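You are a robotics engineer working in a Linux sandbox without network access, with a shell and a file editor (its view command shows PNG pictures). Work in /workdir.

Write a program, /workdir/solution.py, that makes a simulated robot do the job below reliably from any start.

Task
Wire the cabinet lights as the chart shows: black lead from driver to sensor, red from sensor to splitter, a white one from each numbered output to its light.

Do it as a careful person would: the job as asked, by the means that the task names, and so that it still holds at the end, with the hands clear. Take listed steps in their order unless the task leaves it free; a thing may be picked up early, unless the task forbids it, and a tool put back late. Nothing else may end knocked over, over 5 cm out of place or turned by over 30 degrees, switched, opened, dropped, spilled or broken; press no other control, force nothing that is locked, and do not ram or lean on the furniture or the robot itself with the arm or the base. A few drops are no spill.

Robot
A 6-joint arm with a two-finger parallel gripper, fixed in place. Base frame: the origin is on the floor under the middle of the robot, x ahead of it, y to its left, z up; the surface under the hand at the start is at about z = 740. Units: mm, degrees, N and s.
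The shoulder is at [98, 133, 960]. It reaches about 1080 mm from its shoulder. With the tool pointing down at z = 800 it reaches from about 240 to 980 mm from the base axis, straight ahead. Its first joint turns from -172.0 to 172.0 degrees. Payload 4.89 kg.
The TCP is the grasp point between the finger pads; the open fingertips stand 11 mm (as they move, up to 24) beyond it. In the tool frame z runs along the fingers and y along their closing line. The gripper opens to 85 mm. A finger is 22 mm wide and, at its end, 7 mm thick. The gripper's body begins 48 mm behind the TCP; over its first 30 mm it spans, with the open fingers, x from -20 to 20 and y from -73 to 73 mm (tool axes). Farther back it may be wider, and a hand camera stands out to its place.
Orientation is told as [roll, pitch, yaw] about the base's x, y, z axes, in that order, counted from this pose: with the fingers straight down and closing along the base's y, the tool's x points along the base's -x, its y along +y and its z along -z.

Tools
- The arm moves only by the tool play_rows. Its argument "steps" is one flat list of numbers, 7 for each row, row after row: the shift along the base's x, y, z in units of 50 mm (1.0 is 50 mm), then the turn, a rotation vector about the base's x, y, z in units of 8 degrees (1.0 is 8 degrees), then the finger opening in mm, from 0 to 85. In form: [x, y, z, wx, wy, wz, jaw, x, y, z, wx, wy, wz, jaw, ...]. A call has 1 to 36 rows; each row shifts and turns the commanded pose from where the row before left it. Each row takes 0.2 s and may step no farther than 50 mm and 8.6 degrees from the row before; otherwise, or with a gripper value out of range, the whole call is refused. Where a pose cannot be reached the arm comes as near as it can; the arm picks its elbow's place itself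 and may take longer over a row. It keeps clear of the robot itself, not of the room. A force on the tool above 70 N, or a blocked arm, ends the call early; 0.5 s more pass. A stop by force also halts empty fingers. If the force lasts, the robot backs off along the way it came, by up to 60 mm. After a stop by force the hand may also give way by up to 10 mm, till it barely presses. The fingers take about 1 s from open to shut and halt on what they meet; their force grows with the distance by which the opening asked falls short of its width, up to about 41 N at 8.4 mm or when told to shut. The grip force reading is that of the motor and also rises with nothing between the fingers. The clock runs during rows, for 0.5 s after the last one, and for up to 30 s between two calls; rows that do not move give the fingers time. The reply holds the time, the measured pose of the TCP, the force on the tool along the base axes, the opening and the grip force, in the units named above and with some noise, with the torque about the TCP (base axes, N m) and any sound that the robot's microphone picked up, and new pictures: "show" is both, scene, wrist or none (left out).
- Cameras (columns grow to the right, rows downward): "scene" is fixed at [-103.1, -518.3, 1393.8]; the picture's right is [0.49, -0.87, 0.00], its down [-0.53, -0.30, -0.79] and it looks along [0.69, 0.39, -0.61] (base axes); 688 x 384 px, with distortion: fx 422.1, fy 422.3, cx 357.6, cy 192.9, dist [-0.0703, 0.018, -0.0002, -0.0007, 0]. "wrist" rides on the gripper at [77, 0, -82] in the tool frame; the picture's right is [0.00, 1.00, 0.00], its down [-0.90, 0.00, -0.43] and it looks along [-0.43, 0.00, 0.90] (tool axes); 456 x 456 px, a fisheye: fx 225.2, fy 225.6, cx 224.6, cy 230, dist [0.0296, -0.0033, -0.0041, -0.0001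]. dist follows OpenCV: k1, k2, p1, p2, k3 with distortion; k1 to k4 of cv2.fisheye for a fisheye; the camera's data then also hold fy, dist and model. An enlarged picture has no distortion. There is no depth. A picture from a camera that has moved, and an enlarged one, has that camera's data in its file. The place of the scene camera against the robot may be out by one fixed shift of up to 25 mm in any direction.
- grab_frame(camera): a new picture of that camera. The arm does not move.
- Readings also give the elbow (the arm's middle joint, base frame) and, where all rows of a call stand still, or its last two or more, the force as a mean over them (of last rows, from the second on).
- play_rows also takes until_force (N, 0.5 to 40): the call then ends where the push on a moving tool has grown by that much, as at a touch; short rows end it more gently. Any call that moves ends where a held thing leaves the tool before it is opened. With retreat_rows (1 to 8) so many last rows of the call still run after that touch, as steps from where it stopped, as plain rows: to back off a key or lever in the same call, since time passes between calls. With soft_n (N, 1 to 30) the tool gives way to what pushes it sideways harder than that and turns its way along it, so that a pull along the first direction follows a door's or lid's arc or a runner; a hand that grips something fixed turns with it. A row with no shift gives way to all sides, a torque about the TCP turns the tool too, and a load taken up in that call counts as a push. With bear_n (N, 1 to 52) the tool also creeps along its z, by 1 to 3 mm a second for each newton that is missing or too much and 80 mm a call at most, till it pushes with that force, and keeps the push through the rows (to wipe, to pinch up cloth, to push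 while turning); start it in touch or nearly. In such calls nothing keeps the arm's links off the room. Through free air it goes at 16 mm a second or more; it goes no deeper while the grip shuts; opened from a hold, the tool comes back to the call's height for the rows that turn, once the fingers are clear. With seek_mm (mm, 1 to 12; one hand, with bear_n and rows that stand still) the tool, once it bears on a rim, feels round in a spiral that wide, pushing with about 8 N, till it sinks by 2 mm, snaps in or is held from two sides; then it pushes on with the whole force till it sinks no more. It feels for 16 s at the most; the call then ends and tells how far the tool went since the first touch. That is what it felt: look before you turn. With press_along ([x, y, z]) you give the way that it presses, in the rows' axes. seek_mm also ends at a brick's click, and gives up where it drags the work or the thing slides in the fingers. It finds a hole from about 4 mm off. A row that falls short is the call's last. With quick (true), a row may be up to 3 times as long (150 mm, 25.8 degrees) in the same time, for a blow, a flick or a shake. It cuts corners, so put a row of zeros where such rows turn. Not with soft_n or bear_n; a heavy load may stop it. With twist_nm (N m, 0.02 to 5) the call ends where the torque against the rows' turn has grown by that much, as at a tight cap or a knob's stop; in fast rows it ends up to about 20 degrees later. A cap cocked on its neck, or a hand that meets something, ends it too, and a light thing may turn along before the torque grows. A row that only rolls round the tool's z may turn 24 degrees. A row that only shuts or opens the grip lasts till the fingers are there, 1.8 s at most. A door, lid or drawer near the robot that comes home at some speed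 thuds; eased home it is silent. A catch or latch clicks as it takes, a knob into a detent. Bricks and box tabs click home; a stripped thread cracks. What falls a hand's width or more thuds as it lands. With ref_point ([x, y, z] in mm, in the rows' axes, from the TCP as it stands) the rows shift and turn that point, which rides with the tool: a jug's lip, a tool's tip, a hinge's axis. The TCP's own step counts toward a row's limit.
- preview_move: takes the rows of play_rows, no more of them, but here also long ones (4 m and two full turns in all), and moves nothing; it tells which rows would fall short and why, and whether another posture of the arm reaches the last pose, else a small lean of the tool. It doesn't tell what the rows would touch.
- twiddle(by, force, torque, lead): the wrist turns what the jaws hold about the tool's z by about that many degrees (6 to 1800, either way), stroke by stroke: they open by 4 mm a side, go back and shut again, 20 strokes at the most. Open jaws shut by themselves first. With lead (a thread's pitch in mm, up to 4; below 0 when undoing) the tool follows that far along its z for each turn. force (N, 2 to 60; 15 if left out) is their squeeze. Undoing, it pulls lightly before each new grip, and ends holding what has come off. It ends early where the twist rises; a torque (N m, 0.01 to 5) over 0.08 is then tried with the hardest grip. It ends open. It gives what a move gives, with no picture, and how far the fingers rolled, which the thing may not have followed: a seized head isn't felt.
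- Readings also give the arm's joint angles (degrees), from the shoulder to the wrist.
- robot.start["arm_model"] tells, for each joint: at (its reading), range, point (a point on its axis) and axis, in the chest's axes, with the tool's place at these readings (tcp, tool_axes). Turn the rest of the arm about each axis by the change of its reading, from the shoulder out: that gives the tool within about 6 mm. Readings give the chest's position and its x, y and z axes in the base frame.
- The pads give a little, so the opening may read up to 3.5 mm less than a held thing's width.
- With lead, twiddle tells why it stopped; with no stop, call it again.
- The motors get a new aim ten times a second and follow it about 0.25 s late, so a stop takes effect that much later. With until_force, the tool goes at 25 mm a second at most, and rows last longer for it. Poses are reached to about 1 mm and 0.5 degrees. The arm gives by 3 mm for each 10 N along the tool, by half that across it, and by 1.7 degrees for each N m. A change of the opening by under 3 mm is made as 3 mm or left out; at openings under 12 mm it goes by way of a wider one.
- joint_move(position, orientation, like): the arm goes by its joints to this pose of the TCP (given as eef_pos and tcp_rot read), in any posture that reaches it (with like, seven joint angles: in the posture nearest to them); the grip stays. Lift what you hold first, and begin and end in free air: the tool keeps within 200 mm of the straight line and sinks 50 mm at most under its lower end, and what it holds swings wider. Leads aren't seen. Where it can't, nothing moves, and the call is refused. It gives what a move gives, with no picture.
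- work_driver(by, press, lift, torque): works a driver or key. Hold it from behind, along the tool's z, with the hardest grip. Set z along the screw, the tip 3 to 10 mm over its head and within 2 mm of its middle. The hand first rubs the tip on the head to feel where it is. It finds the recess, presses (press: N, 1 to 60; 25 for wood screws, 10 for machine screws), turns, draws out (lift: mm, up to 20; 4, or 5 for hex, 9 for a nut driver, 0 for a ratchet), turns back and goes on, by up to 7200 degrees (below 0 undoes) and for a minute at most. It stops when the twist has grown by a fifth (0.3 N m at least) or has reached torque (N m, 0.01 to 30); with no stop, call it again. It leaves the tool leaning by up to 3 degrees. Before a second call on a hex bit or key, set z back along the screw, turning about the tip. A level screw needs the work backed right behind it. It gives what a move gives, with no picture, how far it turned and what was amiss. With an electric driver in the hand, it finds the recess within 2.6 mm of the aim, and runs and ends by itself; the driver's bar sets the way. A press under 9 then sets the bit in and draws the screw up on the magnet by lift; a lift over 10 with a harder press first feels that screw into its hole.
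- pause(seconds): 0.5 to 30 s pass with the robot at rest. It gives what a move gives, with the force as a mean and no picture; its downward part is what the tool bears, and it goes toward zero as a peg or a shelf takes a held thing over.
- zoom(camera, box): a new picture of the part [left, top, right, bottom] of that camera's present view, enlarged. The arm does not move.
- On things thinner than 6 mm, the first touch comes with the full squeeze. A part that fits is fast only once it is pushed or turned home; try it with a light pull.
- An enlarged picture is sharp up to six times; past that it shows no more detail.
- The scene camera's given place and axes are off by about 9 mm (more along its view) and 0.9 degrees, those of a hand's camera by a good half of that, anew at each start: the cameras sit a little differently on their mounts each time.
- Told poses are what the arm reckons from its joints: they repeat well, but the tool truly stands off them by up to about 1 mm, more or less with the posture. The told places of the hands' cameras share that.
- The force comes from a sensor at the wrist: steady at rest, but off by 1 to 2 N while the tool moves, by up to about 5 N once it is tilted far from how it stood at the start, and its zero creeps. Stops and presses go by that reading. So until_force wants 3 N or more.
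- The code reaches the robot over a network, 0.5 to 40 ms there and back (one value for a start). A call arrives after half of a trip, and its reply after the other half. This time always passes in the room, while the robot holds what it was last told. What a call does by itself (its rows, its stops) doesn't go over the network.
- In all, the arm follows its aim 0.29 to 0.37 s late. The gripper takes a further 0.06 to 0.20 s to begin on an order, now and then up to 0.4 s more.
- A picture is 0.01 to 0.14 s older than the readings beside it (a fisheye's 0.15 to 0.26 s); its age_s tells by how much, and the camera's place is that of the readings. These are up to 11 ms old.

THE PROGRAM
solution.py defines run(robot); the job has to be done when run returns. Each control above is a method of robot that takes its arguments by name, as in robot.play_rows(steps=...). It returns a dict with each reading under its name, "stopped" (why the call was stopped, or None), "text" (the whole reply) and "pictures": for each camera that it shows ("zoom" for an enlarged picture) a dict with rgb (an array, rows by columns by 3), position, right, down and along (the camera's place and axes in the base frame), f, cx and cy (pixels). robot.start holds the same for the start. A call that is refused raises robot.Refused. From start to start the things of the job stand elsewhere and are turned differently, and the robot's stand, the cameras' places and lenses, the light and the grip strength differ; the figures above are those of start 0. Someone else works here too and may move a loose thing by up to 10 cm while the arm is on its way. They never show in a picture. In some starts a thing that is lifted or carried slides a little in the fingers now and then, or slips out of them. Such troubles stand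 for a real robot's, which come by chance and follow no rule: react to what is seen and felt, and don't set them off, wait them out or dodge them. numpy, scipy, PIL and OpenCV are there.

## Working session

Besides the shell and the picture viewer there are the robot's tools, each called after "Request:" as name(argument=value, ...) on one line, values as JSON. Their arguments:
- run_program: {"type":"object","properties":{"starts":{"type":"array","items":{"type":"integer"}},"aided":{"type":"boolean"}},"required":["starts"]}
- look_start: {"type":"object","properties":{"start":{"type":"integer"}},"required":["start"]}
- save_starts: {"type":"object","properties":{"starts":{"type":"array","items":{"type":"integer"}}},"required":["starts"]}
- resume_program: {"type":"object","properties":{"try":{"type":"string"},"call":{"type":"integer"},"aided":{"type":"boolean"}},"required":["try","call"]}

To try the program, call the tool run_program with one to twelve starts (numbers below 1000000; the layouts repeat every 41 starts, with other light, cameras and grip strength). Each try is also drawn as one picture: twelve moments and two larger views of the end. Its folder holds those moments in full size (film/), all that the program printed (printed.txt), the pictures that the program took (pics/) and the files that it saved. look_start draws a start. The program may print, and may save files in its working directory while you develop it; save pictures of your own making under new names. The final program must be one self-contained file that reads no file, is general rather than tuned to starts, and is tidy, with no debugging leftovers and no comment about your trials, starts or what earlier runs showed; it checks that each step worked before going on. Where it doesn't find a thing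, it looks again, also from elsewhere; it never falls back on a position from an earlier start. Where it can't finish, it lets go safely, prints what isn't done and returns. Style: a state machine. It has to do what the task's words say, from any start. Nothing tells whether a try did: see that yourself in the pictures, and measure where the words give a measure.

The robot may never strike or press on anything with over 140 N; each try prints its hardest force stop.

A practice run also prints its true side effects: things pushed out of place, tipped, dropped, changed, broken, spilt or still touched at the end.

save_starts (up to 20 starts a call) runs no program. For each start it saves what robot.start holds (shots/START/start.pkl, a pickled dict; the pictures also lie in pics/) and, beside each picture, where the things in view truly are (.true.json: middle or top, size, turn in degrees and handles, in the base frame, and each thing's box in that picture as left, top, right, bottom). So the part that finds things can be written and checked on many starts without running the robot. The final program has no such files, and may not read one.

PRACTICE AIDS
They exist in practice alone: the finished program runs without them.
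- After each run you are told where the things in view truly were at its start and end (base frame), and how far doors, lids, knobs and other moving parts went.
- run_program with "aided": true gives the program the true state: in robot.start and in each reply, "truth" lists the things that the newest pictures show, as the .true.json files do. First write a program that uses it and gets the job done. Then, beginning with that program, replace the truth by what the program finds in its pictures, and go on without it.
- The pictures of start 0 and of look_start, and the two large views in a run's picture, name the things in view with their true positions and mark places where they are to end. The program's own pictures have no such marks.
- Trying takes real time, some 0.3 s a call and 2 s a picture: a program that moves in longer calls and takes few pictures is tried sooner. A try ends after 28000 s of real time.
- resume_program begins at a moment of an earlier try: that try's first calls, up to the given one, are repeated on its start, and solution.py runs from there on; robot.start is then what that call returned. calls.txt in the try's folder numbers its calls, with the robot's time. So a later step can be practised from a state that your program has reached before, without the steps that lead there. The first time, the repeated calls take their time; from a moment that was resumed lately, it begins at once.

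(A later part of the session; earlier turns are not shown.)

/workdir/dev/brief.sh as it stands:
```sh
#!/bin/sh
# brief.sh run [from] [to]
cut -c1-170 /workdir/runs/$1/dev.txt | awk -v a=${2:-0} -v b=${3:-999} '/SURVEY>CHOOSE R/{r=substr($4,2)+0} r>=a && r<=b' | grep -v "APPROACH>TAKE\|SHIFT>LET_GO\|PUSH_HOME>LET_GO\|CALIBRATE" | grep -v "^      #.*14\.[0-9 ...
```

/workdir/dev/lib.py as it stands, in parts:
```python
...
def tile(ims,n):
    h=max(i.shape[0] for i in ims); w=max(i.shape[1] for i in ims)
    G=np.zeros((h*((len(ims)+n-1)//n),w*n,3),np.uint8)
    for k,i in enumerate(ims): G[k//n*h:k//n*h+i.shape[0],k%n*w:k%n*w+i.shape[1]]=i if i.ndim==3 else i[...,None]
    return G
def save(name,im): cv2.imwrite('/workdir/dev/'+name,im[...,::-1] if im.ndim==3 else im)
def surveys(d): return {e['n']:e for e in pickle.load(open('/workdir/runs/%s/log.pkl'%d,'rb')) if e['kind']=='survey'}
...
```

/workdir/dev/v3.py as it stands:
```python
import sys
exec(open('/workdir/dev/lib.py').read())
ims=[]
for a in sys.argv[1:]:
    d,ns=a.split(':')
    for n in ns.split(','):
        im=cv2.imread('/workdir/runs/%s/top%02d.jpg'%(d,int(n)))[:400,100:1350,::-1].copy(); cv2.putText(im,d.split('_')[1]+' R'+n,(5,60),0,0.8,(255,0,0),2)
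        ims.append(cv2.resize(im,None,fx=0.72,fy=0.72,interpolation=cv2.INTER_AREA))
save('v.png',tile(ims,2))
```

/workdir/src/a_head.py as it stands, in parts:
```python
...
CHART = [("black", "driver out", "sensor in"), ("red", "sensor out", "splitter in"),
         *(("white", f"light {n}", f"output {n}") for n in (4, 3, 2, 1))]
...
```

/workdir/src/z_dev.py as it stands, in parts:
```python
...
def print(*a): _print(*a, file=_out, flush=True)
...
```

Request:
run_program(starts=[199,203,178,193,182,184,202,201])

```text
start 199: the program ran to its end; ended at 818 s after 460 calls; force stops 0; side effects: none; picture: runs/023_start199/film.png
truly, at the start (base frame, mm): black lead middle [458.0, -554.0, 743.0]; black plug middle [584.0, -564.0, 747.0], turned -170.0 degrees; black plug middle [332.0, -543.0, 747.0], turned -172.0 degrees; red lead middle [95.0, -540.0, 743.0]; red plug middle [232.0, -543.0, 747.0], turned -168.0 degrees; red plug middle [-41.0, -539.0, 747.0], turned -160.0 degrees; white lead middle [439.0, -475.0, 742.0]; white plug middle [705.0, -453.0, 747.0], turned -156.0 degrees; white plug middle [173.0, -495.0, 747.0], turned -163.0 degrees; white lead middle [316.0, -378.0, 743.0]; white plug middle [575.0, -346.0, 747.0], turned -77.0 degrees; white plug middle [69.0, -315.0, 747.0], turned 50.0 degrees; white lead middle [249.0, -463.0, 743.0]; white plug middle [515.0, -443.0, 747.0], turned -179.0 degrees; white plug middle [-15.0, -484.0, 747.0], turned -167.0 degrees; white lead middle [151.0, -438.0, 743.0]
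truly, at the end (base frame, mm): black lead middle [581.0, -493.0, 768.0]; black plug middle [545.0, -562.0, 777.0], turned -167.0 degrees; black plug middle [625.0, -562.0, 777.0], turned -4.0 degrees; red lead middle [459.0, -488.0, 768.0]; red plug middle [505.0, -562.0, 777.0], turned -2.0 degrees; red plug middle [425.0, -561.0, 777.0], turned -83.0 degrees; white lead middle [218.0, -435.0, 756.0]; white plug middle [90.0, -562.0, 777.0], turned -72.0 degrees; white plug middle [336.0, -562.0, 777.0], turned 0.0 degrees; white lead middle [125.0, -510.0, 769.0]; white plug middle [-80.0, -562.0, 777.0], turned -180.0 degrees; white plug middle [264.0, -561.0, 777.0], turned 173.0 degrees; white lead middle [266.0, -429.0, 757.0]; white plug middle [175.0, -561.0, 777.0], turned 0.0 degrees; white plug middle [372.0, -562.0, 777.0], turned 0.0 degrees; white lead middle [140.0, -449.0, 753.0]
END seated 12 rounds 13 real 1784

start 203: the program ran to its end; ended at 837 s after 458 calls; force stops 0; side effects: none; picture: runs/023_start203/film.png
truly, at the start (base frame, mm): black lead middle [650.0, -491.0, 743.0]; black plug middle [773.0, -472.0, 747.0], turned -161.0 degrees; black plug middle [524.0, -498.0, 747.0], turned -165.0 degrees; red lead middle [327.0, -439.0, 743.0]; red plug middle [464.0, -441.0, 747.0], turned -166.0 degrees; red plug middle [190.0, -430.0, 747.0], turned -159.0 degrees; white lead middle [629.0, -500.0, 743.0]; white plug middle [895.0, -483.0, 747.0], turned -171.0 degrees; white plug middle [364.0, -514.0, 747.0], turned -144.0 degrees; white lead middle [369.0, -462.0, 743.0]; white plug middle [632.0, -496.0, 752.0], turned -16.0 degrees; white plug middle [103.0, -434.0, 747.0], turned -160.0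 degrees; white lead middle [513.0, -450.0, 742.0]; white plug middle [774.0, -401.0, 747.0], turned -152.0 degrees; white plug middle [251.0, -498.0, 747.0], turned -155.0 degrees; white lead middle [457.0, -278.0, 742.0]
truly, at the end (base frame, mm): black lead middle [730.0, -443.0, 768.0]; black plug middle [775.0, -512.0, 777.0], turned -111.0 degrees; black plug middle [695.0, -512.0, 777.0], turned -42.0 degrees; red lead middle [608.0, -438.0, 767.0]; red plug middle [575.0, -512.0, 777.0], turned -51.0 degrees; red plug middle [655.0, -512.0, 777.0], turned 37.0 degrees; white lead middle [362.0, -385.0, 756.0]; white plug middle [240.0, -512.0, 777.0], turned -50.0 degrees; white plug middle [486.0, -512.0, 777.0], turned 0.0 degrees; white lead middle [416.0, -379.0, 756.0]; white plug middle [325.0, -512.0, 777.0], turned -106.0 degrees; white plug middle [522.0, -512.0, 777.0], turned 0.0 degrees; white lead middle [240.0, -402.0, 753.0]; white plug middle [414.0, -512.0, 777.0], turned -80.0 degrees; white plug middle [70.0, -512.0, 777.0], turned 1.0 degrees; white lead middle [298.0, -391.0, 756.0]
END seated 12 rounds 13 real 1645

start 178: the program ran to its end; ended at 1015 s after 575 calls; force stops 0; side effects: none; picture: runs/023_start178/film.png
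truly, at the start (base frame, mm): black lead middle [539.0, -586.0, 743.0]; black plug middle [666.0, -590.0, 747.0], turned -171.0 degrees; black plug middle [412.0, -582.0, 747.0], turned -168.0 degrees; red lead middle [170.0, -561.0, 743.0]; red plug middle [306.0, -570.0, 747.0], turned -170.0 degrees; red plug middle [33.0, -553.0, 747.0], turned -162.0 degrees; white lead middle [516.0, -607.0, 743.0]; white plug middle [783.0, -613.0, 747.0], turned -78.0 degrees; white plug middle [249.0, -598.0, 747.0], turned -157.0 degrees; white lead middle [313.0, -604.0, 743.0]; white plug middle [577.0, -570.0, 747.0], turned -168.0 degrees; white plug middle [46.0, -617.0, 747.0], turned -172.0 degrees; white lead middle [297.0, -439.0, 742.0]; white plug middle [563.0, -435.0, 747.0], turned -160.0 degrees; white plug middle [30.0, -443.0, 747.0], turned -166.0 degrees; white lead middle [215.0, -479.0, 742.0]
truly, at the end (base frame, mm): black lead middle [632.0, -542.0, 770.0]; black plug middle [595.0, -612.0, 777.0], turned 0.0 degrees; black plug middle [675.0, -612.0, 777.0], turned -17.0 degrees; red lead middle [508.0, -538.0, 766.0]; red plug middle [475.0, -612.0, 777.0], turned -73.0 degrees; red plug middle [555.0, -612.0, 777.0], turned 69.0 degrees; white lead middle [169.0, -524.0, 761.0]; white plug middle [314.0, -611.0, 777.0], turned 180.0 degrees; white plug middle [-30.0, -612.0, 777.0], turned 1.0 degrees; white lead middle [343.0, -567.0, 776.0]; white plug middle [225.0, -612.0, 777.0], turned 0.0 degrees; white plug middle [422.0, -612.0, 777.0], turned -4.0 degrees; white lead middle [202.0, -492.0, 756.0]; white plug middle [55.0, -612.0, 777.0], turned -51.0 degrees; white plug middle [350.0, -612.0, 777.0], turned 0.0 degrees; white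 lead middle [260.0, -483.0, 758.0]
END seated 12 rounds 15 real 2238

start 193: the program ran to its end; ended at 968 s after 520 calls; force stops 0; side effects: none; picture: runs/023_start193/film.png
truly, at the start (base frame, mm): black lead middle [471.0, -558.0, 743.0]; black plug middle [598.0, -555.0, 747.0], turned -170.0 degrees; black plug middle [345.0, -566.0, 747.0], turned -175.0 degrees; red lead middle [122.0, -502.0, 743.0]; red plug middle [257.0, -515.0, 747.0], turned -175.0 degrees; red plug middle [-13.0, -477.0, 747.0], turned -156.0 degrees; white lead middle [431.0, -533.0, 742.0]; white plug middle [698.0, -520.0, 747.0], turned -152.0 degrees; white plug middle [164.0, -547.0, 747.0], turned -164.0 degrees; white lead middle [173.0, -481.0, 742.0]; white plug middle [436.0, -524.0, 749.0], turned -81.0 degrees; white plug middle [-89.0, -428.0, 747.0], turned 116.0 degrees; white lead middle [326.0, -401.0, 742.0]; white plug middle [586.0, -369.0, 747.0], turned -154.0 degrees; white plug middle [66.0, -450.0, 747.0], turned -149.0 degrees; white lead middle [273.0, -412.0, 743.0]
truly, at the end (base frame, mm): black lead middle [579.0, -492.0, 772.0]; black plug middle [625.0, -562.0, 777.0], turned 180.0 degrees; black plug middle [545.0, -562.0, 777.0], turned -180.0 degrees; red lead middle [458.0, -488.0, 766.0]; red plug middle [505.0, -562.0, 777.0], turned -74.0 degrees; red plug middle [425.0, -562.0, 777.0], turned 57.0 degrees; white lead middle [228.0, -436.0, 755.0]; white plug middle [90.0, -562.0, 777.0], turned -44.0 degrees; white plug middle [336.0, -562.0, 777.0], turned 0.0 degrees; white lead middle [295.0, -447.0, 763.0]; white plug middle [175.0, -562.0, 777.0], turned 180.0 degrees; white plug middle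 [372.0, -562.0, 777.0], turned 6.0 degrees; white lead middle [94.0, -454.0, 753.0]; white plug middle [-80.0, -562.0, 777.0], turned -180.0 degrees; white plug middle [264.0, -562.0, 777.0], turned 130.0 degrees; white lead middle [150.0, -442.0, 756.0]
END seated 12 rounds 15 real 1924

start 182: the program ran to its end; ended at 847 s after 460 calls; force stops 0; side effects: none; picture: runs/023_start182/film.png
truly, at the start (base frame, mm): black lead middle [476.0, 723.0, 743.0]; black plug middle [470.0, 849.0, 747.0], turned -72.0 degrees; black plug middle [481.0, 596.0, 747.0], turned -74.0 degrees; red lead middle [463.0, 299.0, 743.0]; red plug middle [501.0, 431.0, 747.0], turned -89.0 degrees; red plug middle [425.0, 168.0, 747.0], turned -78.0 degrees; white lead middle [442.0, 562.0, 743.0]; white plug middle [385.0, 822.0, 747.0], turned 54.0 degrees; white plug middle [500.0, 302.0, 747.0], turned -76.0 degrees; white lead middle [357.0, 481.0, 742.0]; white plug middle [365.0, 748.0, 747.0], turned -52.0 degrees; white plug middle [346.0, 215.0, 747.0], turned -33.0 degrees; white lead middle [322.0, 545.0, 743.0]; white plug middle [281.0, 808.0, 747.0], turned -45.0 degrees; white plug middle [365.0, 282.0, 747.0], turned -81.0 degrees; white lead middle [296.0, 358.0, 742.0]
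truly, at the end (base frame, mm): black lead middle [445.0, 779.0, 764.0]; black plug middle [511.0, 745.0, 778.0], turned 90.0 degrees; black plug middle [512.0, 825.0, 777.0], turned -92.0 degrees; red lead middle [437.0, 660.0, 768.0]; red plug middle [512.0, 625.0, 777.0], turned 90.0 degrees; red plug middle [512.0, 705.0, 777.0], turned 166.0 degrees; white lead middle [402.0, 292.0, 756.0]; white plug middle [512.0, 464.0, 777.0], turned -90.0 degrees; white plug middle [512.0, 120.0, 777.0], turned -156.0 degrees; white lead middle [379.0, 470.0, 757.0]; white plug middle [512.0, 375.0, 777.0], turned 32.0 degrees; white plug middle [512.0, 572.0, 777.0], turned 90.0 degrees; white lead middle [393.0, 360.0, 755.0]; white plug middle [512.0, 205.0, 777.0], turned 6.0 degrees; white plug middle [512.0, 500.0, 777.0], turned 90.0 degrees; white lead middle [384.0, 415.0, 756.0]
END seated 12 rounds 13 real 1711

start 184: the program ran to its end; ended at 910 s after 511 calls; force stops 0; side effects: none; picture: runs/023_start184/film.png
truly, at the start (base frame, mm): black lead middle [201.0, 532.0, 743.0]; black plug middle [75.0, 522.0, 747.0], turned 19.0 degrees; black plug middle [328.0, 542.0, 747.0], turned 18.0 degrees; red lead middle [596.0, 500.0, 744.0]; red plug middle [464.0, 529.0, 747.0], turned -57.0 degrees; red plug middle [729.0, 475.0, 747.0], turned 4.0 degrees; white lead middle [404.0, 532.0, 742.0]; white plug middle [141.0, 490.0, 747.0], turned 41.0 degrees; white plug middle [668.0, 566.0, 747.0], turned 53.0 degrees; white lead middle [568.0, 484.0, 742.0]; white plug middle [308.0, 427.0, 747.0], turned 19.0 degrees; white plug middle [827.0, 539.0, 747.0], turned 24.0 degrees; white lead middle [284.0, 393.0, 742.0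]; white plug middle [17.0, 394.0, 747.0], turned 19.0 degrees; white plug middle [551.0, 391.0, 747.0], turned 12.0 degrees; white lead middle [647.0, 451.0, 743.0]
truly, at the end (base frame, mm): black lead middle [170.0, 495.0, 762.0]; black plug middle [125.0, 562.0, 777.0], turned 53.0 degrees; black plug middle [205.0, 562.0, 776.0], turned -79.0 degrees; red lead middle [287.0, 489.0, 762.0]; red plug middle [245.0, 562.0, 777.0], turned 101.0 degrees; red plug middle [325.0, 562.0, 778.0], turned 0.0 degrees; white lead middle [455.0, 436.0, 766.0]; white plug middle [378.0, 562.0, 777.0], turned 105.0 degrees; white plug middle [575.0, 562.0, 777.0], turned 0.0 degrees; white lead middle [546.0, 436.0, 757.0]; white plug middle [414.0, 562.0, 777.0], turned 0.0 degrees; white plug middle [660.0, 562.0, 777.0], turned -85.0 degrees; white lead middle [600.0, 442.0, 756.0]; white plug middle [745.0, 562.0, 777.0], turned 100.0 degrees; white plug middle [450.0, 562.0, 777.0], turned -180.0 degrees; white lead middle [658.0, 454.0, 754.0]
END seated 12 rounds 15 real 1821

start 202: the program ran to its end; ended at 892 s after 488 calls; force stops 0; side effects: none; picture: runs/023_start202/film.png
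truly, at the start (base frame, mm): black lead middle [498.0, -474.0, 743.0]; black plug middle [597.0, -395.0, 747.0], turned -126.0 degrees; black plug middle [399.0, -553.0, 747.0], turned -127.0 degrees; red lead middle [198.0, -778.0, 743.0]; red plug middle [277.0, -666.0, 747.0], turned 74.0 degrees; red plug middle [119.0, -890.0, 747.0], turned 32.0 degrees; white lead middle [358.0, -571.0, 743.0]; white plug middle [496.0, -344.0, 747.0], turned -147.0 degrees; white plug middle [214.0, -794.0, 747.0], turned -111.0 degrees; white lead middle [280.0, -509.0, 742.0]; white plug middle [430.0, -288.0, 747.0], turned -105.0 degrees; white plug middle [130.0, -729.0, 747.0], turned -111.0 degrees; white lead middle [401.0, -514.0, 744.0]; white plug middle [545.0, -293.0, 747.0], turned -107.0 degrees; white plug middle [266.0, -740.0, 747.0], turned -111.0 degrees; white lead middle [106.0, -635.0, 742.0]
truly, at the end (base frame, mm): black lead middle [512.0, -397.0, 768.0]; black plug middle [535.0, -471.0, 777.0], turned -16.0 degrees; black plug middle [592.0, -415.0, 777.0], turned 96.0 degrees; red lead middle [423.0, -479.0, 768.0]; red plug middle [507.0, -499.0, 777.0], turned 90.0 degrees; red plug middle [450.0, -556.0, 777.0], turned -135.0 degrees; white lead middle [272.0, -580.0, 759.0]; white plug middle [274.0, -733.0, 777.0], turned -59.0 degrees; white plug middle [413.0, -594.0, 777.0], turned -17.0 degrees; white lead middle [177.0, -662.0, 755.0]; white plug middle [154.0, -853.0, 777.0], turned -13.0 degrees; white plug middle [362.0, -644.0, 777.0], turned 45.0 degrees; white lead middle [211.0, -616.0, 756.0]; white plug middle [214.0, -793.0, 777.0], turned -18.0 degrees; white plug middle [388.0, -619.0, 777.0], turned 45.0 degrees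; white lead middle [139.0, -716.0, 755.0]
END seated 12 rounds 14 real 1729

start 201: the program ran to its end; ended at 803 s after 456 calls; force stops 0; side effects: none; picture: runs/023_start201/film.png
truly, at the start (base frame, mm): black lead middle [562.0, -449.0, 743.0]; black plug middle [689.0, -445.0, 747.0], turned -178.0 degrees; black plug middle [436.0, -452.0, 747.0], turned -177.0 degrees; red lead middle [141.0, -533.0, 743.0]; red plug middle [274.0, -561.0, 747.0], turned -178.0 degrees; red plug middle [7.0, -505.0, 747.0], turned -170.0 degrees; white lead middle [479.0, -467.0, 743.0]; white plug middle [739.0, -523.0, 747.0], turned 176.0 degrees; white plug middle [219.0, -412.0, 747.0], turned -161.0 degrees; white lead middle [290.0, -425.0, 743.0]; white plug middle [540.0, -428.0, 747.0], turned 174.0 degrees; white plug middle [44.0, -403.0, 747.0], turned -172.0 degrees; white lead middle [412.0, -369.0, 742.0]; white plug middle [678.0, -348.0, 747.0], turned -155.0 degrees; white plug middle [146.0, -391.0, 747.0], turned -157.0 degrees; white lead middle [165.0, -420.0, 743.0]
truly, at the end (base frame, mm): black lead middle [630.0, -492.0, 773.0]; black plug middle [675.0, -562.0, 777.0], turned 0.0 degrees; black plug middle [595.0, -562.0, 777.0], turned 180.0 degrees; red lead middle [508.0, -488.0, 767.0]; red plug middle [475.0, -562.0, 777.0], turned -96.0 degrees; red plug middle [555.0, -562.0, 777.0], turned 44.0 degrees; white lead middle [317.0, -429.0, 756.0]; white plug middle [225.0, -562.0, 777.0], turned -98.0 degrees; white plug middle [422.0, -562.0, 777.0], turned 0.0 degrees; white lead middle [271.0, -436.0, 756.0]; white plug middle [140.0, -562.0, 777.0], turned -11.0 degrees; white plug middle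 [386.0, -562.0, 777.0], turned 0.0 degrees; white lead middle [135.0, -454.0, 753.0]; white plug middle [-30.0, -562.0, 777.0], turned -180.0 degrees; white plug middle [314.0, -562.0, 777.0], turned 91.0 degrees; white lead middle [199.0, -443.0, 756.0]
END seated 12 rounds 13 real 1697
```

```bash
cd /workdir; rm -rf src_v3; cp -r src src_v3; cat > dev/odd.sh <<'E'
#!/bin/sh
# odd.sh RUN : rounds that were not a plain, first-time insertion
for d in /workdir/runs/$1*; do r=$(basename $d); echo "== $r"
/workdir/dev/brief.sh $r | awk '!(/snap/ && !/touch|left|row |pop|LET_GO|reach|\[[-0-9. ]*\] *$|UNPLUG|RELAY/) && !/FINISH/ && NF' | sed 's/b\*\/0 //; s/r\*\/0 //; s/w\*\/0 //g; s/was asked//g' | cut -c1-400
done
E
dev/odd.sh 023
cat > dev/land.py <<'E'
exec(open('/workdir/dev/lib.py').read())
import re,collections
R=collections.defaultdict(list)
for d in sorted(sum([glob.glob('/workdir/runs/%s*'%a) for a in sys.argv[1:]],[])):
    d=d.split('/')[-1]; S=surveys(d)
    for n,e in S.items():
        if n-1 in S:
            for s in set(e['seated'])-set(S[n-1]['seated']):
                if s in e['spots'] and s in [c[1] for c in CHART]:
                    pl=e['plugs']; a=[p for p in pl if p[1]==s][0]; b=[p for p in pl if p[5]==a[6]][0]; P=e['spots'][s][-1][:2]
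                    R[s].append('%s(%d,%d)%+d%+d h%d m%d'%(d[-3:],*P,*(b[2][:2]-P),b[3],min(a[7],999)))
for s,v in R.items(): print(s,' | '.join(v))
E
cd dev; python land.py 023
```

```text
== 023_start178
#307 524s R9 w0.00/91 w0.77/91 ; light 2 | flanks w [ 732. -133.] h-2 c1.6 j26 g1.5 a-2,0 (0, -10, -22) ; #311 [ 721.3 -129.3 29.2] [-0.6 0.4 1.5] 25.7 12: touch  ; TAKE>HOIST w13.9 z29.3 ; HOIST>LAY exp [160, -215] hang [90, 0, -45] ; #343 [532.3 -51.1 61.9] [ 1.1 -0.3 0.8] 13.9  ; #344 [534.1 -41. 61. ] [0.7 0. 0.5] 13.9  ; #345 [535.3 -39.9 60. ] [ 0.8 -0.1 0.5] 13.9  ; #346 [535.4 -29.2 59.8] 
#386 666s R11 w0.00/999 ; light 1 RELAY | cable w [243. -53.] h-164 c4.2 j14 g0.0 a0,0 run 145 ; #390 [243.1 -52.7 24.8] [ 0.5 -0.1 0.9] 13.6 13: touch  ; TAKE>HOIST w2.8 z24.9 ; HOIST>LAY exp [180, -215] hang [90, 0, -30] ; LAY>LET_GO
#419 731s R12 w0.90/59 ; light 1 | flanks w [ 211. -151.] h172 c2.5 j26 g2.0 a-2,0 (0, 0, -22) ; TAKE>HOIST w13.9 z27.0 ; HOIST>LAY exp [15, -200] hang [90, 0, -45] ; #455 [448.6 -46. 60.8] [ 0.6 -2.8 -0.1] 13.9  ; #456 [449.6 -38.5 56.5] [ 0.5 -3.9 -1. ] 13.9  ; #457 [449.4 -37.5 57.6] [ 0.8 -3.2 -0.6] 13.9  ; #458 [449.9 -31. 56.8] [ 1.6 -13.1 -0.2] 13.9  ; #459 [449.8 -37. 58.7] [1. 0.4 0.8] 13
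== 023_start182
== 023_start184
#297 501s R9 w0.65/113 w0.82/121 ; light 2 RELAY | cable w [ 264. -126.] h-171 c2.0 j14 g0.0 a0,0 run 85 ; #301 [ 263.4 -125.3 24.1] [ 0.4 -0. 1.1] 13.7 13: touch  ; TAKE>HOIST w3.0 z24.2 ; HOIST>LAY exp [220, -200] hang [105, 12, -30] ; LAY>LET_GO
#409 717s R12 w0.00/999 ; light 1 RELAY | cable w [245. -52.] h-156 c3.8 j14 g0.0 a0,0 run 235 ; #413 [245.1 -51.8 24.3] [ 0.9 -0.1 0.2] 13.7 13: touch  ; TAKE>HOIST w3.0 z24.4 ; HOIST>LAY exp [255, -185] hang [90, 0, -30] ; LAY>LET_GO ; #426 [ 254.8 -129.8 360.7] [ 1.5 -0.6 0.1] 11.5 thud 
== 023_start193
#22 26s R1 b0.62/111 r0.94/127 w0.80/120 w0.92/126 w0.79/119 w0.77/118 ; driver out RELAY | ends b [ 27. -19.] h176 c2.5 j36 g9.0 a0,3 (90, 0, 0) ; #26 [ 26.2 -22.9 32.8] [0.2 0. 1.1] 36.3 13: touch  ; TAKE>HOIST w26.0 z34.5 ; HOIST>LAY exp [180, -125] hang [-180, -12, 0] ; LAY>LET_GO
#406 742s R12 w0.57/108 ; light 1 RELAY | cable w [ 565. -112.] h-26 c3.2 j14 g0.0 a0,0 (0, 0, -15) run 160 ; #410 [ 559.4 -108.7 26.1] [0.6 0.7 1.4] 14.0 13: touch  ; TAKE>HOIST w1.6 z26.4 ; HOIST>LAY exp [225, -200] hang [90, 0, -45] ; LAY>LET_GO ; #433 [ 449.5 -145.1 26.7] [-0.2 0.7 1.9] 1.6 22: touch 
#441 818s R13 w0.89/58 ; light 1 | flanks w [ 240. -205.] h-146 c0.4 j26 g2.0 a-2,0 ; TAKE>HOIST w14.0 z26.0 ; #455 [ 336.7 -202.1 582.1] [-0.3 -0.1 -0.4] 14.0 row 2 (row 2: the arm would meet the robot's body; short by 4.0 mm and 1.0 degrees) ; HOIST>LAY exp [15, -200] hang [105, 0, -30] ; #482 [450.1 -15.8 56.2] [ -1. -17.4 4. ] 14.0 snap 
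== 023_start199
== 023_start201
== 023_start202
#150 248s R5 w0.75/117 w0.88/124 w0.76/118 w0.93/126 ; light 4 | flanks w [ 235. -241.] h-172 c0.4 j26 g2.0 a-2,0 ; TAKE>HOIST w14.0 z25.9 ; #164 [ 329.5 -208.1 562.2] [-1.4 0.1 -0.9] 14.0 row 1 (row 1: the arm would meet the robot's body; short by 10.0 mm and 0.0 degrees) ; HOIST>LAY exp [285, -200] hang [90, 0, -30] ; #185 [702. -16.8 56. ] [-4. -9.6 2.1] 14.0 snap 
#221 377s R7 w0.79/119 w0.92/126 w0.77/118 ; light 3 | flanks w [ 24. -218.] h-170 c0.4 j26 g2.0 a-2,0 ; TAKE>HOIST w14.0 z26.6 ; #236 [ 244.7 -204.8 579.9] [-1.2 0.4 -0.7] 14.0 row 2 (row 2: the arm would meet the robot's body; short by 13.0 mm and 0.0 degrees) ; HOIST>LAY exp [185, -215] hang [90, 0, -30] ; #261 [620.4 -14.7 57. ] [ -2.2 -20. 1.2] 14.0 snap 
#372 660s R11 w0.61/111 ; light 1 RELAY | cable w [468. -40.] h24 c2.1 j14 g0.0 a0,0 (0, 0, -15) run 70 ; #376 [462.3 -41.9 26.6] [-0.4 0.1 1.7] 14.4 13: touch  ; TAKE>HOIST w2.0 z26.8 ; HOIST>LAY exp [90, -200] hang [90, 0, -45] ; LAY>LET_GO
== 023_start203
driver out 178(120,-125)-7-7 h42 m116 | 182(165,-125)+7-3 h6 m123 | 184(90,-155)+11-25 h2 m117 | 193(180,-125)-2+0 h15 m123 | 199(105,-185)+17-12 h-6 m113 | 201(90,-200)-11-8 h-5 m115 | 202(135,-155)+2-4 h5 m122 | 203(120,-170)-32-7 h11 m114
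sensor out 178(300,-125)-12-8 h23 m124 | 182(285,-140)-20+2 h35 m122 | 184(270,-185)-18-3 h21 m120 | 193(300,-140)-33-8 h20 m119 | 199(315,-140)-22+7 h32 m118 | 201(300,-140)-17-7 h20 m123 | 202(270,-140)-15-2 h33 m124 | 203(270,-170)-14+2 h15 m123
light 4 178(285,-170)+9+4 h165 m126 | 182(285,-155)+17+8 h162 m64 | 184(285,-155)+25+11 h161 m117 | 193(270,-200)+0+37 h163 m119 | 199(300,-200)+20+32 h-100 m54 | 201(285,-140)+28+33 h148 m46 | 202(285,-200)+26+10 h165 m120 | 203(270,-185)+13+21 h157 m123
light 3 178(185,-215)+25+3 h173 m80 | 182(170,-185)-1+12 h177 m126 | 184(245,-215)+9+0 h172 m121 | 193(185,-215)+39+3 h168 m50 | 199(185,-215)+28+60 h-171 m38 | 201(200,-215)+6+5 h176 m125 | 202(185,-215)+1+12 h173 m122 | 203(200,-215)+26-7 h178 m122
light 2 178(160,-215)-4+7 h170 m89 | 182(160,-215)+1+0 h172 m124 | 184(100,-200)+33+12 h133 m103 | 193(100,-200)+3+14 h-160 m125 | 199(100,-215)+23+23 h170 m102 | 201(100,-200)+23+10 h165 m120 | 202(100,-200)+22+13 h166 m118 | 203(100,-200)+16+19 h167 m121
light 1 178(75,-200)+58+49 h3 m100 | 182(0,-185)+6+17 h-153 m125 | 184(0,-185)+3+19 h-171 m123 | 193(15,-200)+51+52 h-162 m109 | 199(15,-200)+13+10 h165 m47 | 201(15,-200)+3+13 h167 m122 | 202(15,-200)+21+9 h166 m118 | 203(15,-200)+13+12 h165 m121
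```

```bash
cd /workdir; cat > dev/ends.py <<'E'
import sys
exec(open('/workdir/dev/lib.py').read())
ims=[]
for d in sorted(glob.glob('/workdir/runs/%s*'%sys.argv[1])):
    f=sorted(glob.glob(d+'/top*.jpg'))[-1]; im=cv2.imread(f)[:400,230:1270,::-1].copy(); cv2.putText(im,d.split('_')[1]+' R'+f[-6:-4],(5,380),0,1.0,(255,0,0),2)
    ims.append(cv2.resize(im,None,fx=0.58,fy=0.58,interpolation=cv2.INTER_AREA))
save('v.png',tile(ims,3))
E
python dev/ends.py 023
```

```text
(no output)
```

View /workdir/dev/v.png

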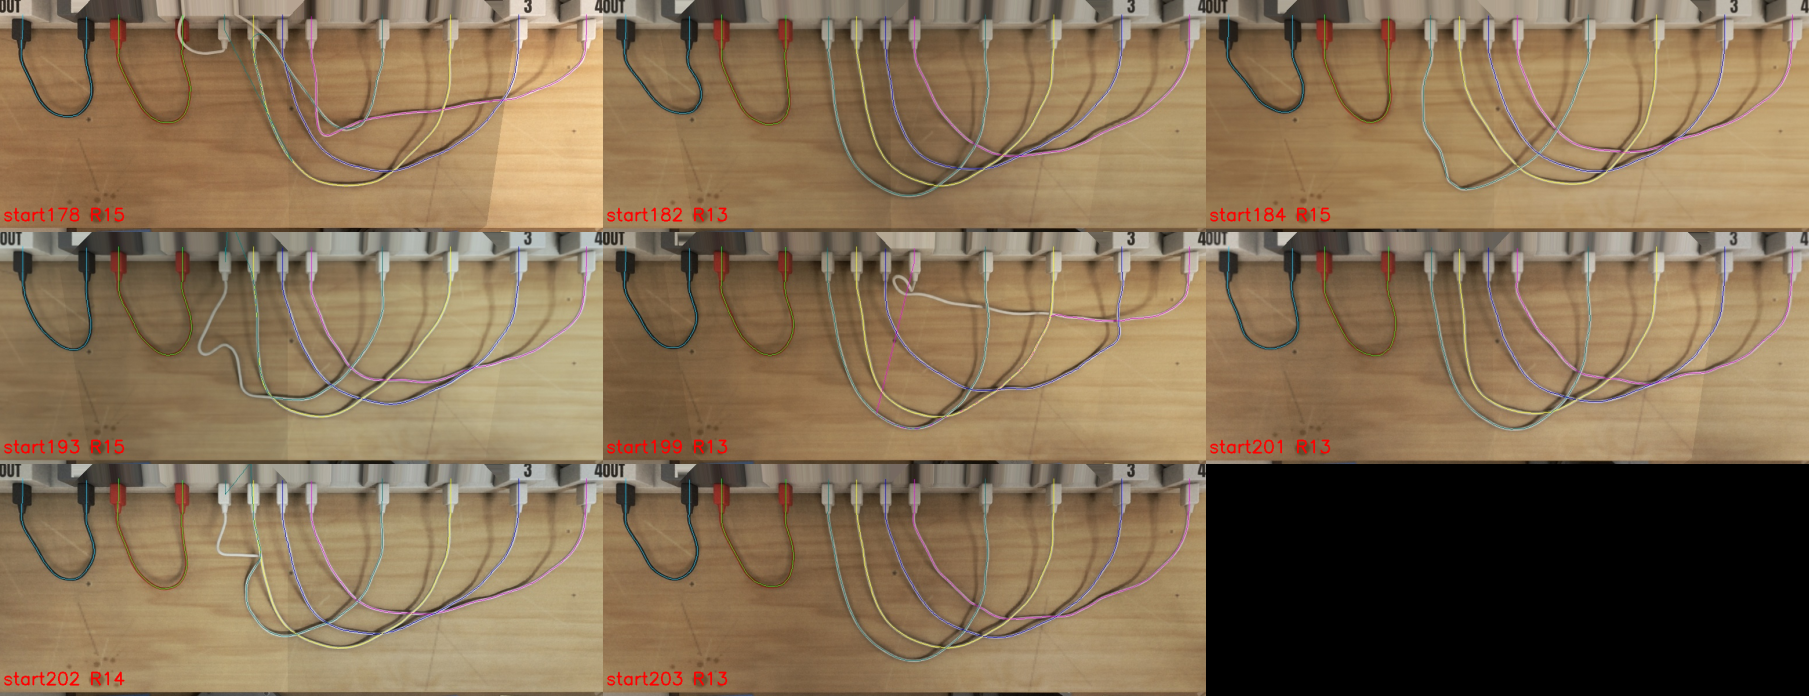

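```bash
cd /workdir; python dev/v3.py 023_start178:5,7,11,12,13 023_start184:5,9,12 023_start193:6,12 023_start202:5,11 023_start199:5,6
```

```text
(no output)
```

View /workdir/dev/v.png

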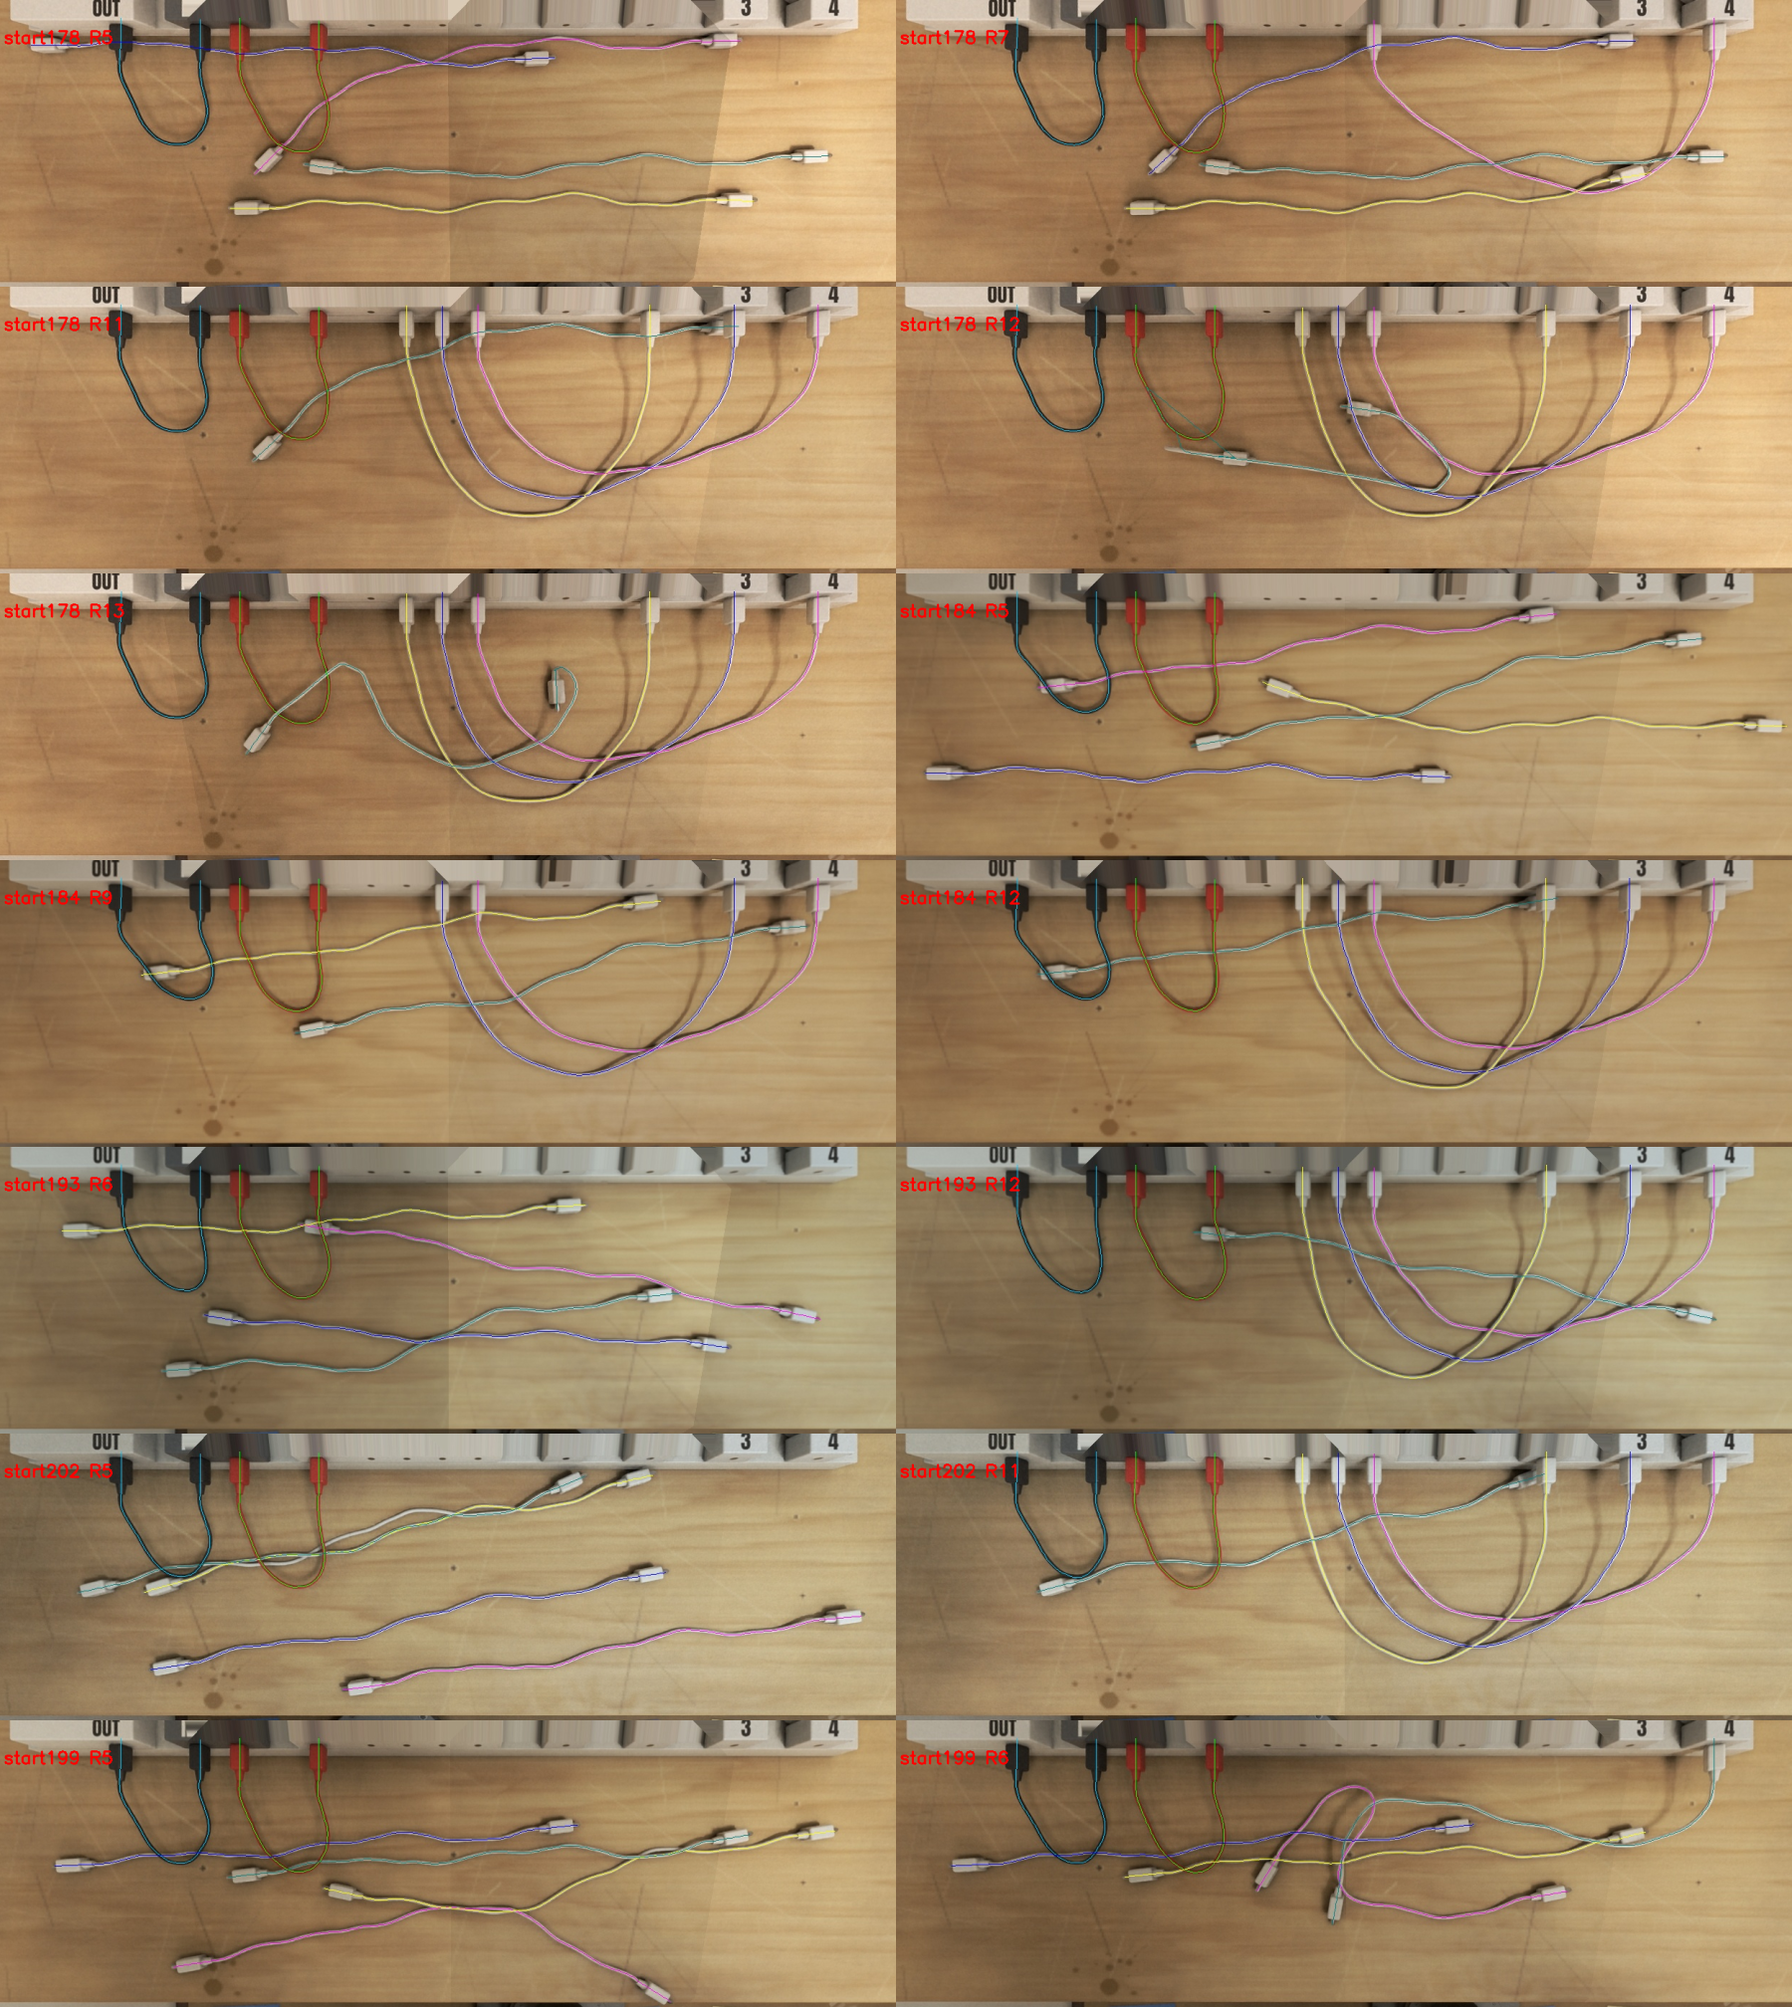

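```bash
cd /workdir; dev/brief.sh 023_start199 5 8 | cut -c1-420; dev/brief.sh 023_start178 9 14 | cut -c1-1500; grep -n -i "moved\|someone" runs/023_start199/printed.txt | head; sed -n 1,3p runs/023_start199/calls.txt | cut -c1-200
```

```text
#154 248s R5 b*/0 r*/0 w0.58/109 w0.94/127 w0.85/123 w0.86/123 ; light 4 | flanks w [ 49. -230.] h-171 c0.4 j26 g2.0 a-2,0 ; TAKE>HOIST w14.0 z26.1 ; HOIST>LAY exp [300, -200] hang [90, 0, -30] ; #191 [694.3 -14.4 53.2] [ -5.1 -16.6 3.9] 14.0 snap 
#201 338s R6 b*/0 r*/0 w0.84/34 w0.95/43 w0.70/17 w0.90/55 ; output 4 | flanks w [ 321. -167.] h-100 c2.1 j26 g5.5 a-2,0 ; TAKE>SWING w14.0 z29.4 ; #221 [360.3 -10.7 57.5] [ -1.1 -36.3 5.2] 14.0 snap 
#231 390s R7 b*/0 r*/0 w*/0 w0.95/104 w0.51/15 w0.74/36 ; light 3 | flanks w [ 245. -134.] h-130 c1.2 j20 g1.5 a-2,0 (0, -10, 0) ; TAKE>HOIST w14.3 z28.9 ; HOIST>LAY exp [185, -215] hang [105, 0, -30] ; #270 [612.6 -13.7 57.7] [ -0.9 -14.8 1.8] 14.0 snap 
#280 483s R8 b*/0 r*/0 w*/0 w0.95/63 w0.48/2 w0.96/38 ; output 3 | flanks w [ 214. -154.] h-171 c1.3 j26 g1.0 a-2,0 (0, -18, 0) ; TAKE>SWING w14.8 z31.1 ; #297 [324.3 -13.4 61.7] [ 0.4 -18.6 0.6] 14.0 snap 

#307 524s R9 b*/0 r*/0 w*/0 w*/0 w0.00/91 w0.77/91 ; light 2 | flanks w [ 732. -133.] h-2 c1.6 j26 g1.5 a-2,0 (0, -10, -22) ; #311 [ 721.3 -129.3 29.2] [-0.6 0.4 1.5] 25.7 12: touch was asked ; TAKE>HOIST w13.9 z29.3 ; HOIST>LAY exp [160, -215] hang [90, 0, -45] ; #343 [532.3 -51.1 61.9] [ 1.1 -0.3 0.8] 13.9  ; #344 [534.1 -41. 61. ] [0.7 0. 0.5] 13.9  ; #345 [535.3 -39.9 60. ] [ 0.8 -0.1 0.5] 13.9  ; #346 [535.4 -29.2 59.8] [ 1.1 -0.2 0.5] 13.9  ; #347 [535.3 -24.5 58.8] [ 2.4 -5.1 -0.4] 13.9  ; #348 [535.4 -22.9 59. ] [ 2.9 -8.5 0.5] 13.9  ; #349 [535.3 -20.3 59. ] [ 2.9 -10.5 0.4] 13.9  ; #350 [535.3 -18.3 59. ] [ 2.9 -12.9 1. ] 13.9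 snap  ; #351 [535.3 -18.2 59.1] [ 2.3 -19.3 2.2] 13.9  ; #352 [535.3 -18.5 58.8] [-0.2 -3.3 1.2] 13.9 
#360 622s R10 b*/0 r*/0 w*/0 w*/0 w0.00/89 w0.94/89 ; output 2 | flanks w [ 156. -207.] h170 c0.4 j26 g2.0 a-2,0 ; TAKE>SWING w13.9 z25.5 ; #371 [290.8 -39.4 57.3] [ 0.3 -0.6 0.2] 13.9  ; #372 [290. -30.8 55.7] [ 0.1 -0.6 0.1] 13.9  ; #373 [289.9 -30.8 55.7] [ 0. -0.5 0.1] 13.9  ; #374 [289.2 -21.1 55.8] [-1.6 -7.3 1.8] 13.9  ; #375 [289.3 -18.9 56. ] [ 0.1 -17.1 3.5] 13.9  ; #376 [289.1 -15.8 55.8] [ 0.2 -16.4 2.7] 13.9 snap  ; #377 [289.2 -14.2 55.8] [ 0.2 -18.8 3.7] 13.9  ; #378 [289.2 -14.4 55.6] [ 0.4 -1.1 -0.6] 13.9 
#386 666s R11 b*/0 r*/0 w*/0 w*/0 w*/0 w0.00/999 ; light 1 RELAY | cable w [243. -53.] h-164 c4.2 j14 g0.0 a0,0 run 145 ; #390 [243.1 -52.7 24.8] [ 0.5 -0.1 0.9] 13.6 13: touch was asked ; TAKE>HOIST w2.8 z24.9 ; HOIST>LAY exp [180, -215] hang [90, 0, -30] ; LAY>LET_GO
#419 731s R12 b*/0 r*/0 w*/0 w*/0 w*/0 w0.90/59 ; light 1 | flanks w [ 211. -151.] h172 c2.5 j26 g2.0 a-2,0 (0, 0, -22) ; TAKE>HOIST w13.9 z27.0 ; HOIST>LAY exp [15, -200] hang [90, 0, -45] ; #455 [448.6 -46. 60.8] [ 0.6 -2.8 -0.1] 13.9  ; #456 [449.6 -38.5 56.5] [ 0.5 -3.9 -1. ] 13.9  ; #457 [449.4 -37.5 57.6] [ 0.8 -3.2 -0.6] 13.9  ; #458 [449.9 -31. 56.8] [ 1.6 -13.1 -0.2] 13.9  ; #459 [449.8 -37. 58.7] [1. 0.4 0.8] 13.9  ; #460 [449.9 -37.4 62.7] [1. 0.3 1.1] 13.9  ; #461 [449.7 -31. 62.3] [ 2.2 -14. 2.1] 13.9  ; #462 [450.1 -37.2 62.5] [0.9 0.5 1.1] 13.9  ; #463 [450.2 -37. 54.9] [1. 0.3 1.4] 13.9  ; #464 [449.8 -31.1 54.2] [ 2.1 -13.6 2.6] 13.9  ; #465 [450.1 -36.6 54.6] [1.2 0.9 1.3] 13.9  ; #466 [449.6 -37.4 66.5] [1. 0.2 0.6] 13.9  ; #467 [449.5 -31.3 66.1] [ 1.4 -14.5 3.7] 13.9  ; #468 [449.9 -36.4 66.6] [1.2 0.7 1. ] 13.9  ; #469 [449.5 -37.1 51. ] [1.5 0.3 1.5] 13.9  ; #470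 [449.8 -30.9 50.3] [ 2. -14.2 4.3] 13.9  ; #471 [449.5 -37.1 50.4] [1.3 0.4 0.8] 13.9  ; #472 [449.5 -36.8 58.7] [0.9 0.4 1.2] 13.9  ; #473 [449.7 -30.7 58.7] [ 2.9 -31.7 4.6] 13.9  ; #474 [449.7 -30.2 58.2] [ 3. -41. 6.9] 13.9  ; #475 [450. -28.7 56.9] [ 4.2 -44.1 5.4] 13.9  ; #476 [449.9 -21.5 53.7] [ 2.8 -33.6 -2.6] 13.9  ; #477 [449.9 -21.4 53.8] [ 4.2 -37.8 -2. ] 13.9  ; #478 [449.9 -18.7 52.3] [ 3.6 -41. -4.4] 13.9  ; #479 [449.9 -17.8 52. ] [ 3.8 -44. -6.4] 13.9  ; #480 [449.8 -17.7 52. ] [ 4.2 -50.9 -4.2] 13.9  ; #481 [449.5 -86.8 59.1] [0.8 0.5 1.2] 13.9  ; #484 [449.9 -82.4 33.6] [1.2
#492 863s R13 b*/0 r*/0 w*/0 w*/0 w*/0 w0.71/114 ; light 1 | flanks w [ 120. -145.] h-126 c3.2 j26 g1.0 a-2,0 (0, -18, 0) ; TAKE>HOIST w13.9 z30.1 ; HOIST>LAY exp [75, -200] hang [120, 0, -30] ; #527 [449.2 -39.4 62.5] [ 0.9 -0.7 0.8] 13.9  ; #528 [450.6 -31.3 61.4] [ 0.7 -0.6 0.7] 13.9  ; #529 [449.8 -30.7 62.5] [ 0.4 -0.7 0.4] 13.9  ; #530 [450.2 -20.7 61. ] [ 0.4 -4. -1.5] 13.9  ; #531 [450.3 -19. 61. ] [ 0.8 -18. 2. ] 13.9  ; #532 [450.3 -18.3 61.2] [ 2.1 -26.2 4.1] 13.9  ; #533 [450.3 -17.3 61. ] [ 2.7 -30.8 4.9] 13.9  ; #534 [450. -16.3 60.8] [ 1.9 -36.5 6.4] 13.9  ; #535 [450.2 -15.3 60.3] [ 2.6 -43.2 7.5] 13.9  ; #536 [450.1 -12.1 59.5] [ 2.9 -42.5 3.8] 13.9  ; #537 [450. -9.9 59. ] [ 2.7 -44.7 3. ] 13.9 snap  ; #538 [450. -9.9 59. ] [ 3.3 -50.9 5. ] 13.9  ; #539 [450.2 -10.5 58.5] [-0.6 -3.1 -1.3] 13.9 
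#547 966s R14 b*/0 r*/0 w*/0 w*/0 w*/0 w0.84/100 ; output 1 | flanks w [ 134. -150.] h4 c0.9 j26 g1.5 a-2,0 (0, 10, 0) ; TAKE>SWING w13.9 z28.6 ; #558 [251.8 -39.3 60.5] [ 0.5 -0.4 0.5] 13.9  ; #559 [253.7 -30.6 59.8] [ 0.6 -0.7 0.2] 13.9  ; #560 [252.1 -30.6 59.8] [ 0.8 -0.6 0.4] 13.9  ; #561 [252.7 -21.6 58.4] [ 2.2 -6.9 0.4] 13.9  ; #562 [252.6 -19.1 58.5] [ 4. -17. 2.8] 13.9  ; #563 [252.4 -18. 58.7] [ 4.8 -22.6 3.2] 13.9  ; #564 [252.8 -14.2 58.5] [ 3.6 -20.2 2.6] 13.9 snap  ; #565 [252.8 -14.2 58.5] [ 5.3 -25.6 4. ] 13.9  ; #566 [252.9 -14.6 58.1] [ 0.9 -1.5 0.3] 13.9 
1 2.5 s play_rows
2 6.1 s play_rows
3 6.2 s grab_frame
```

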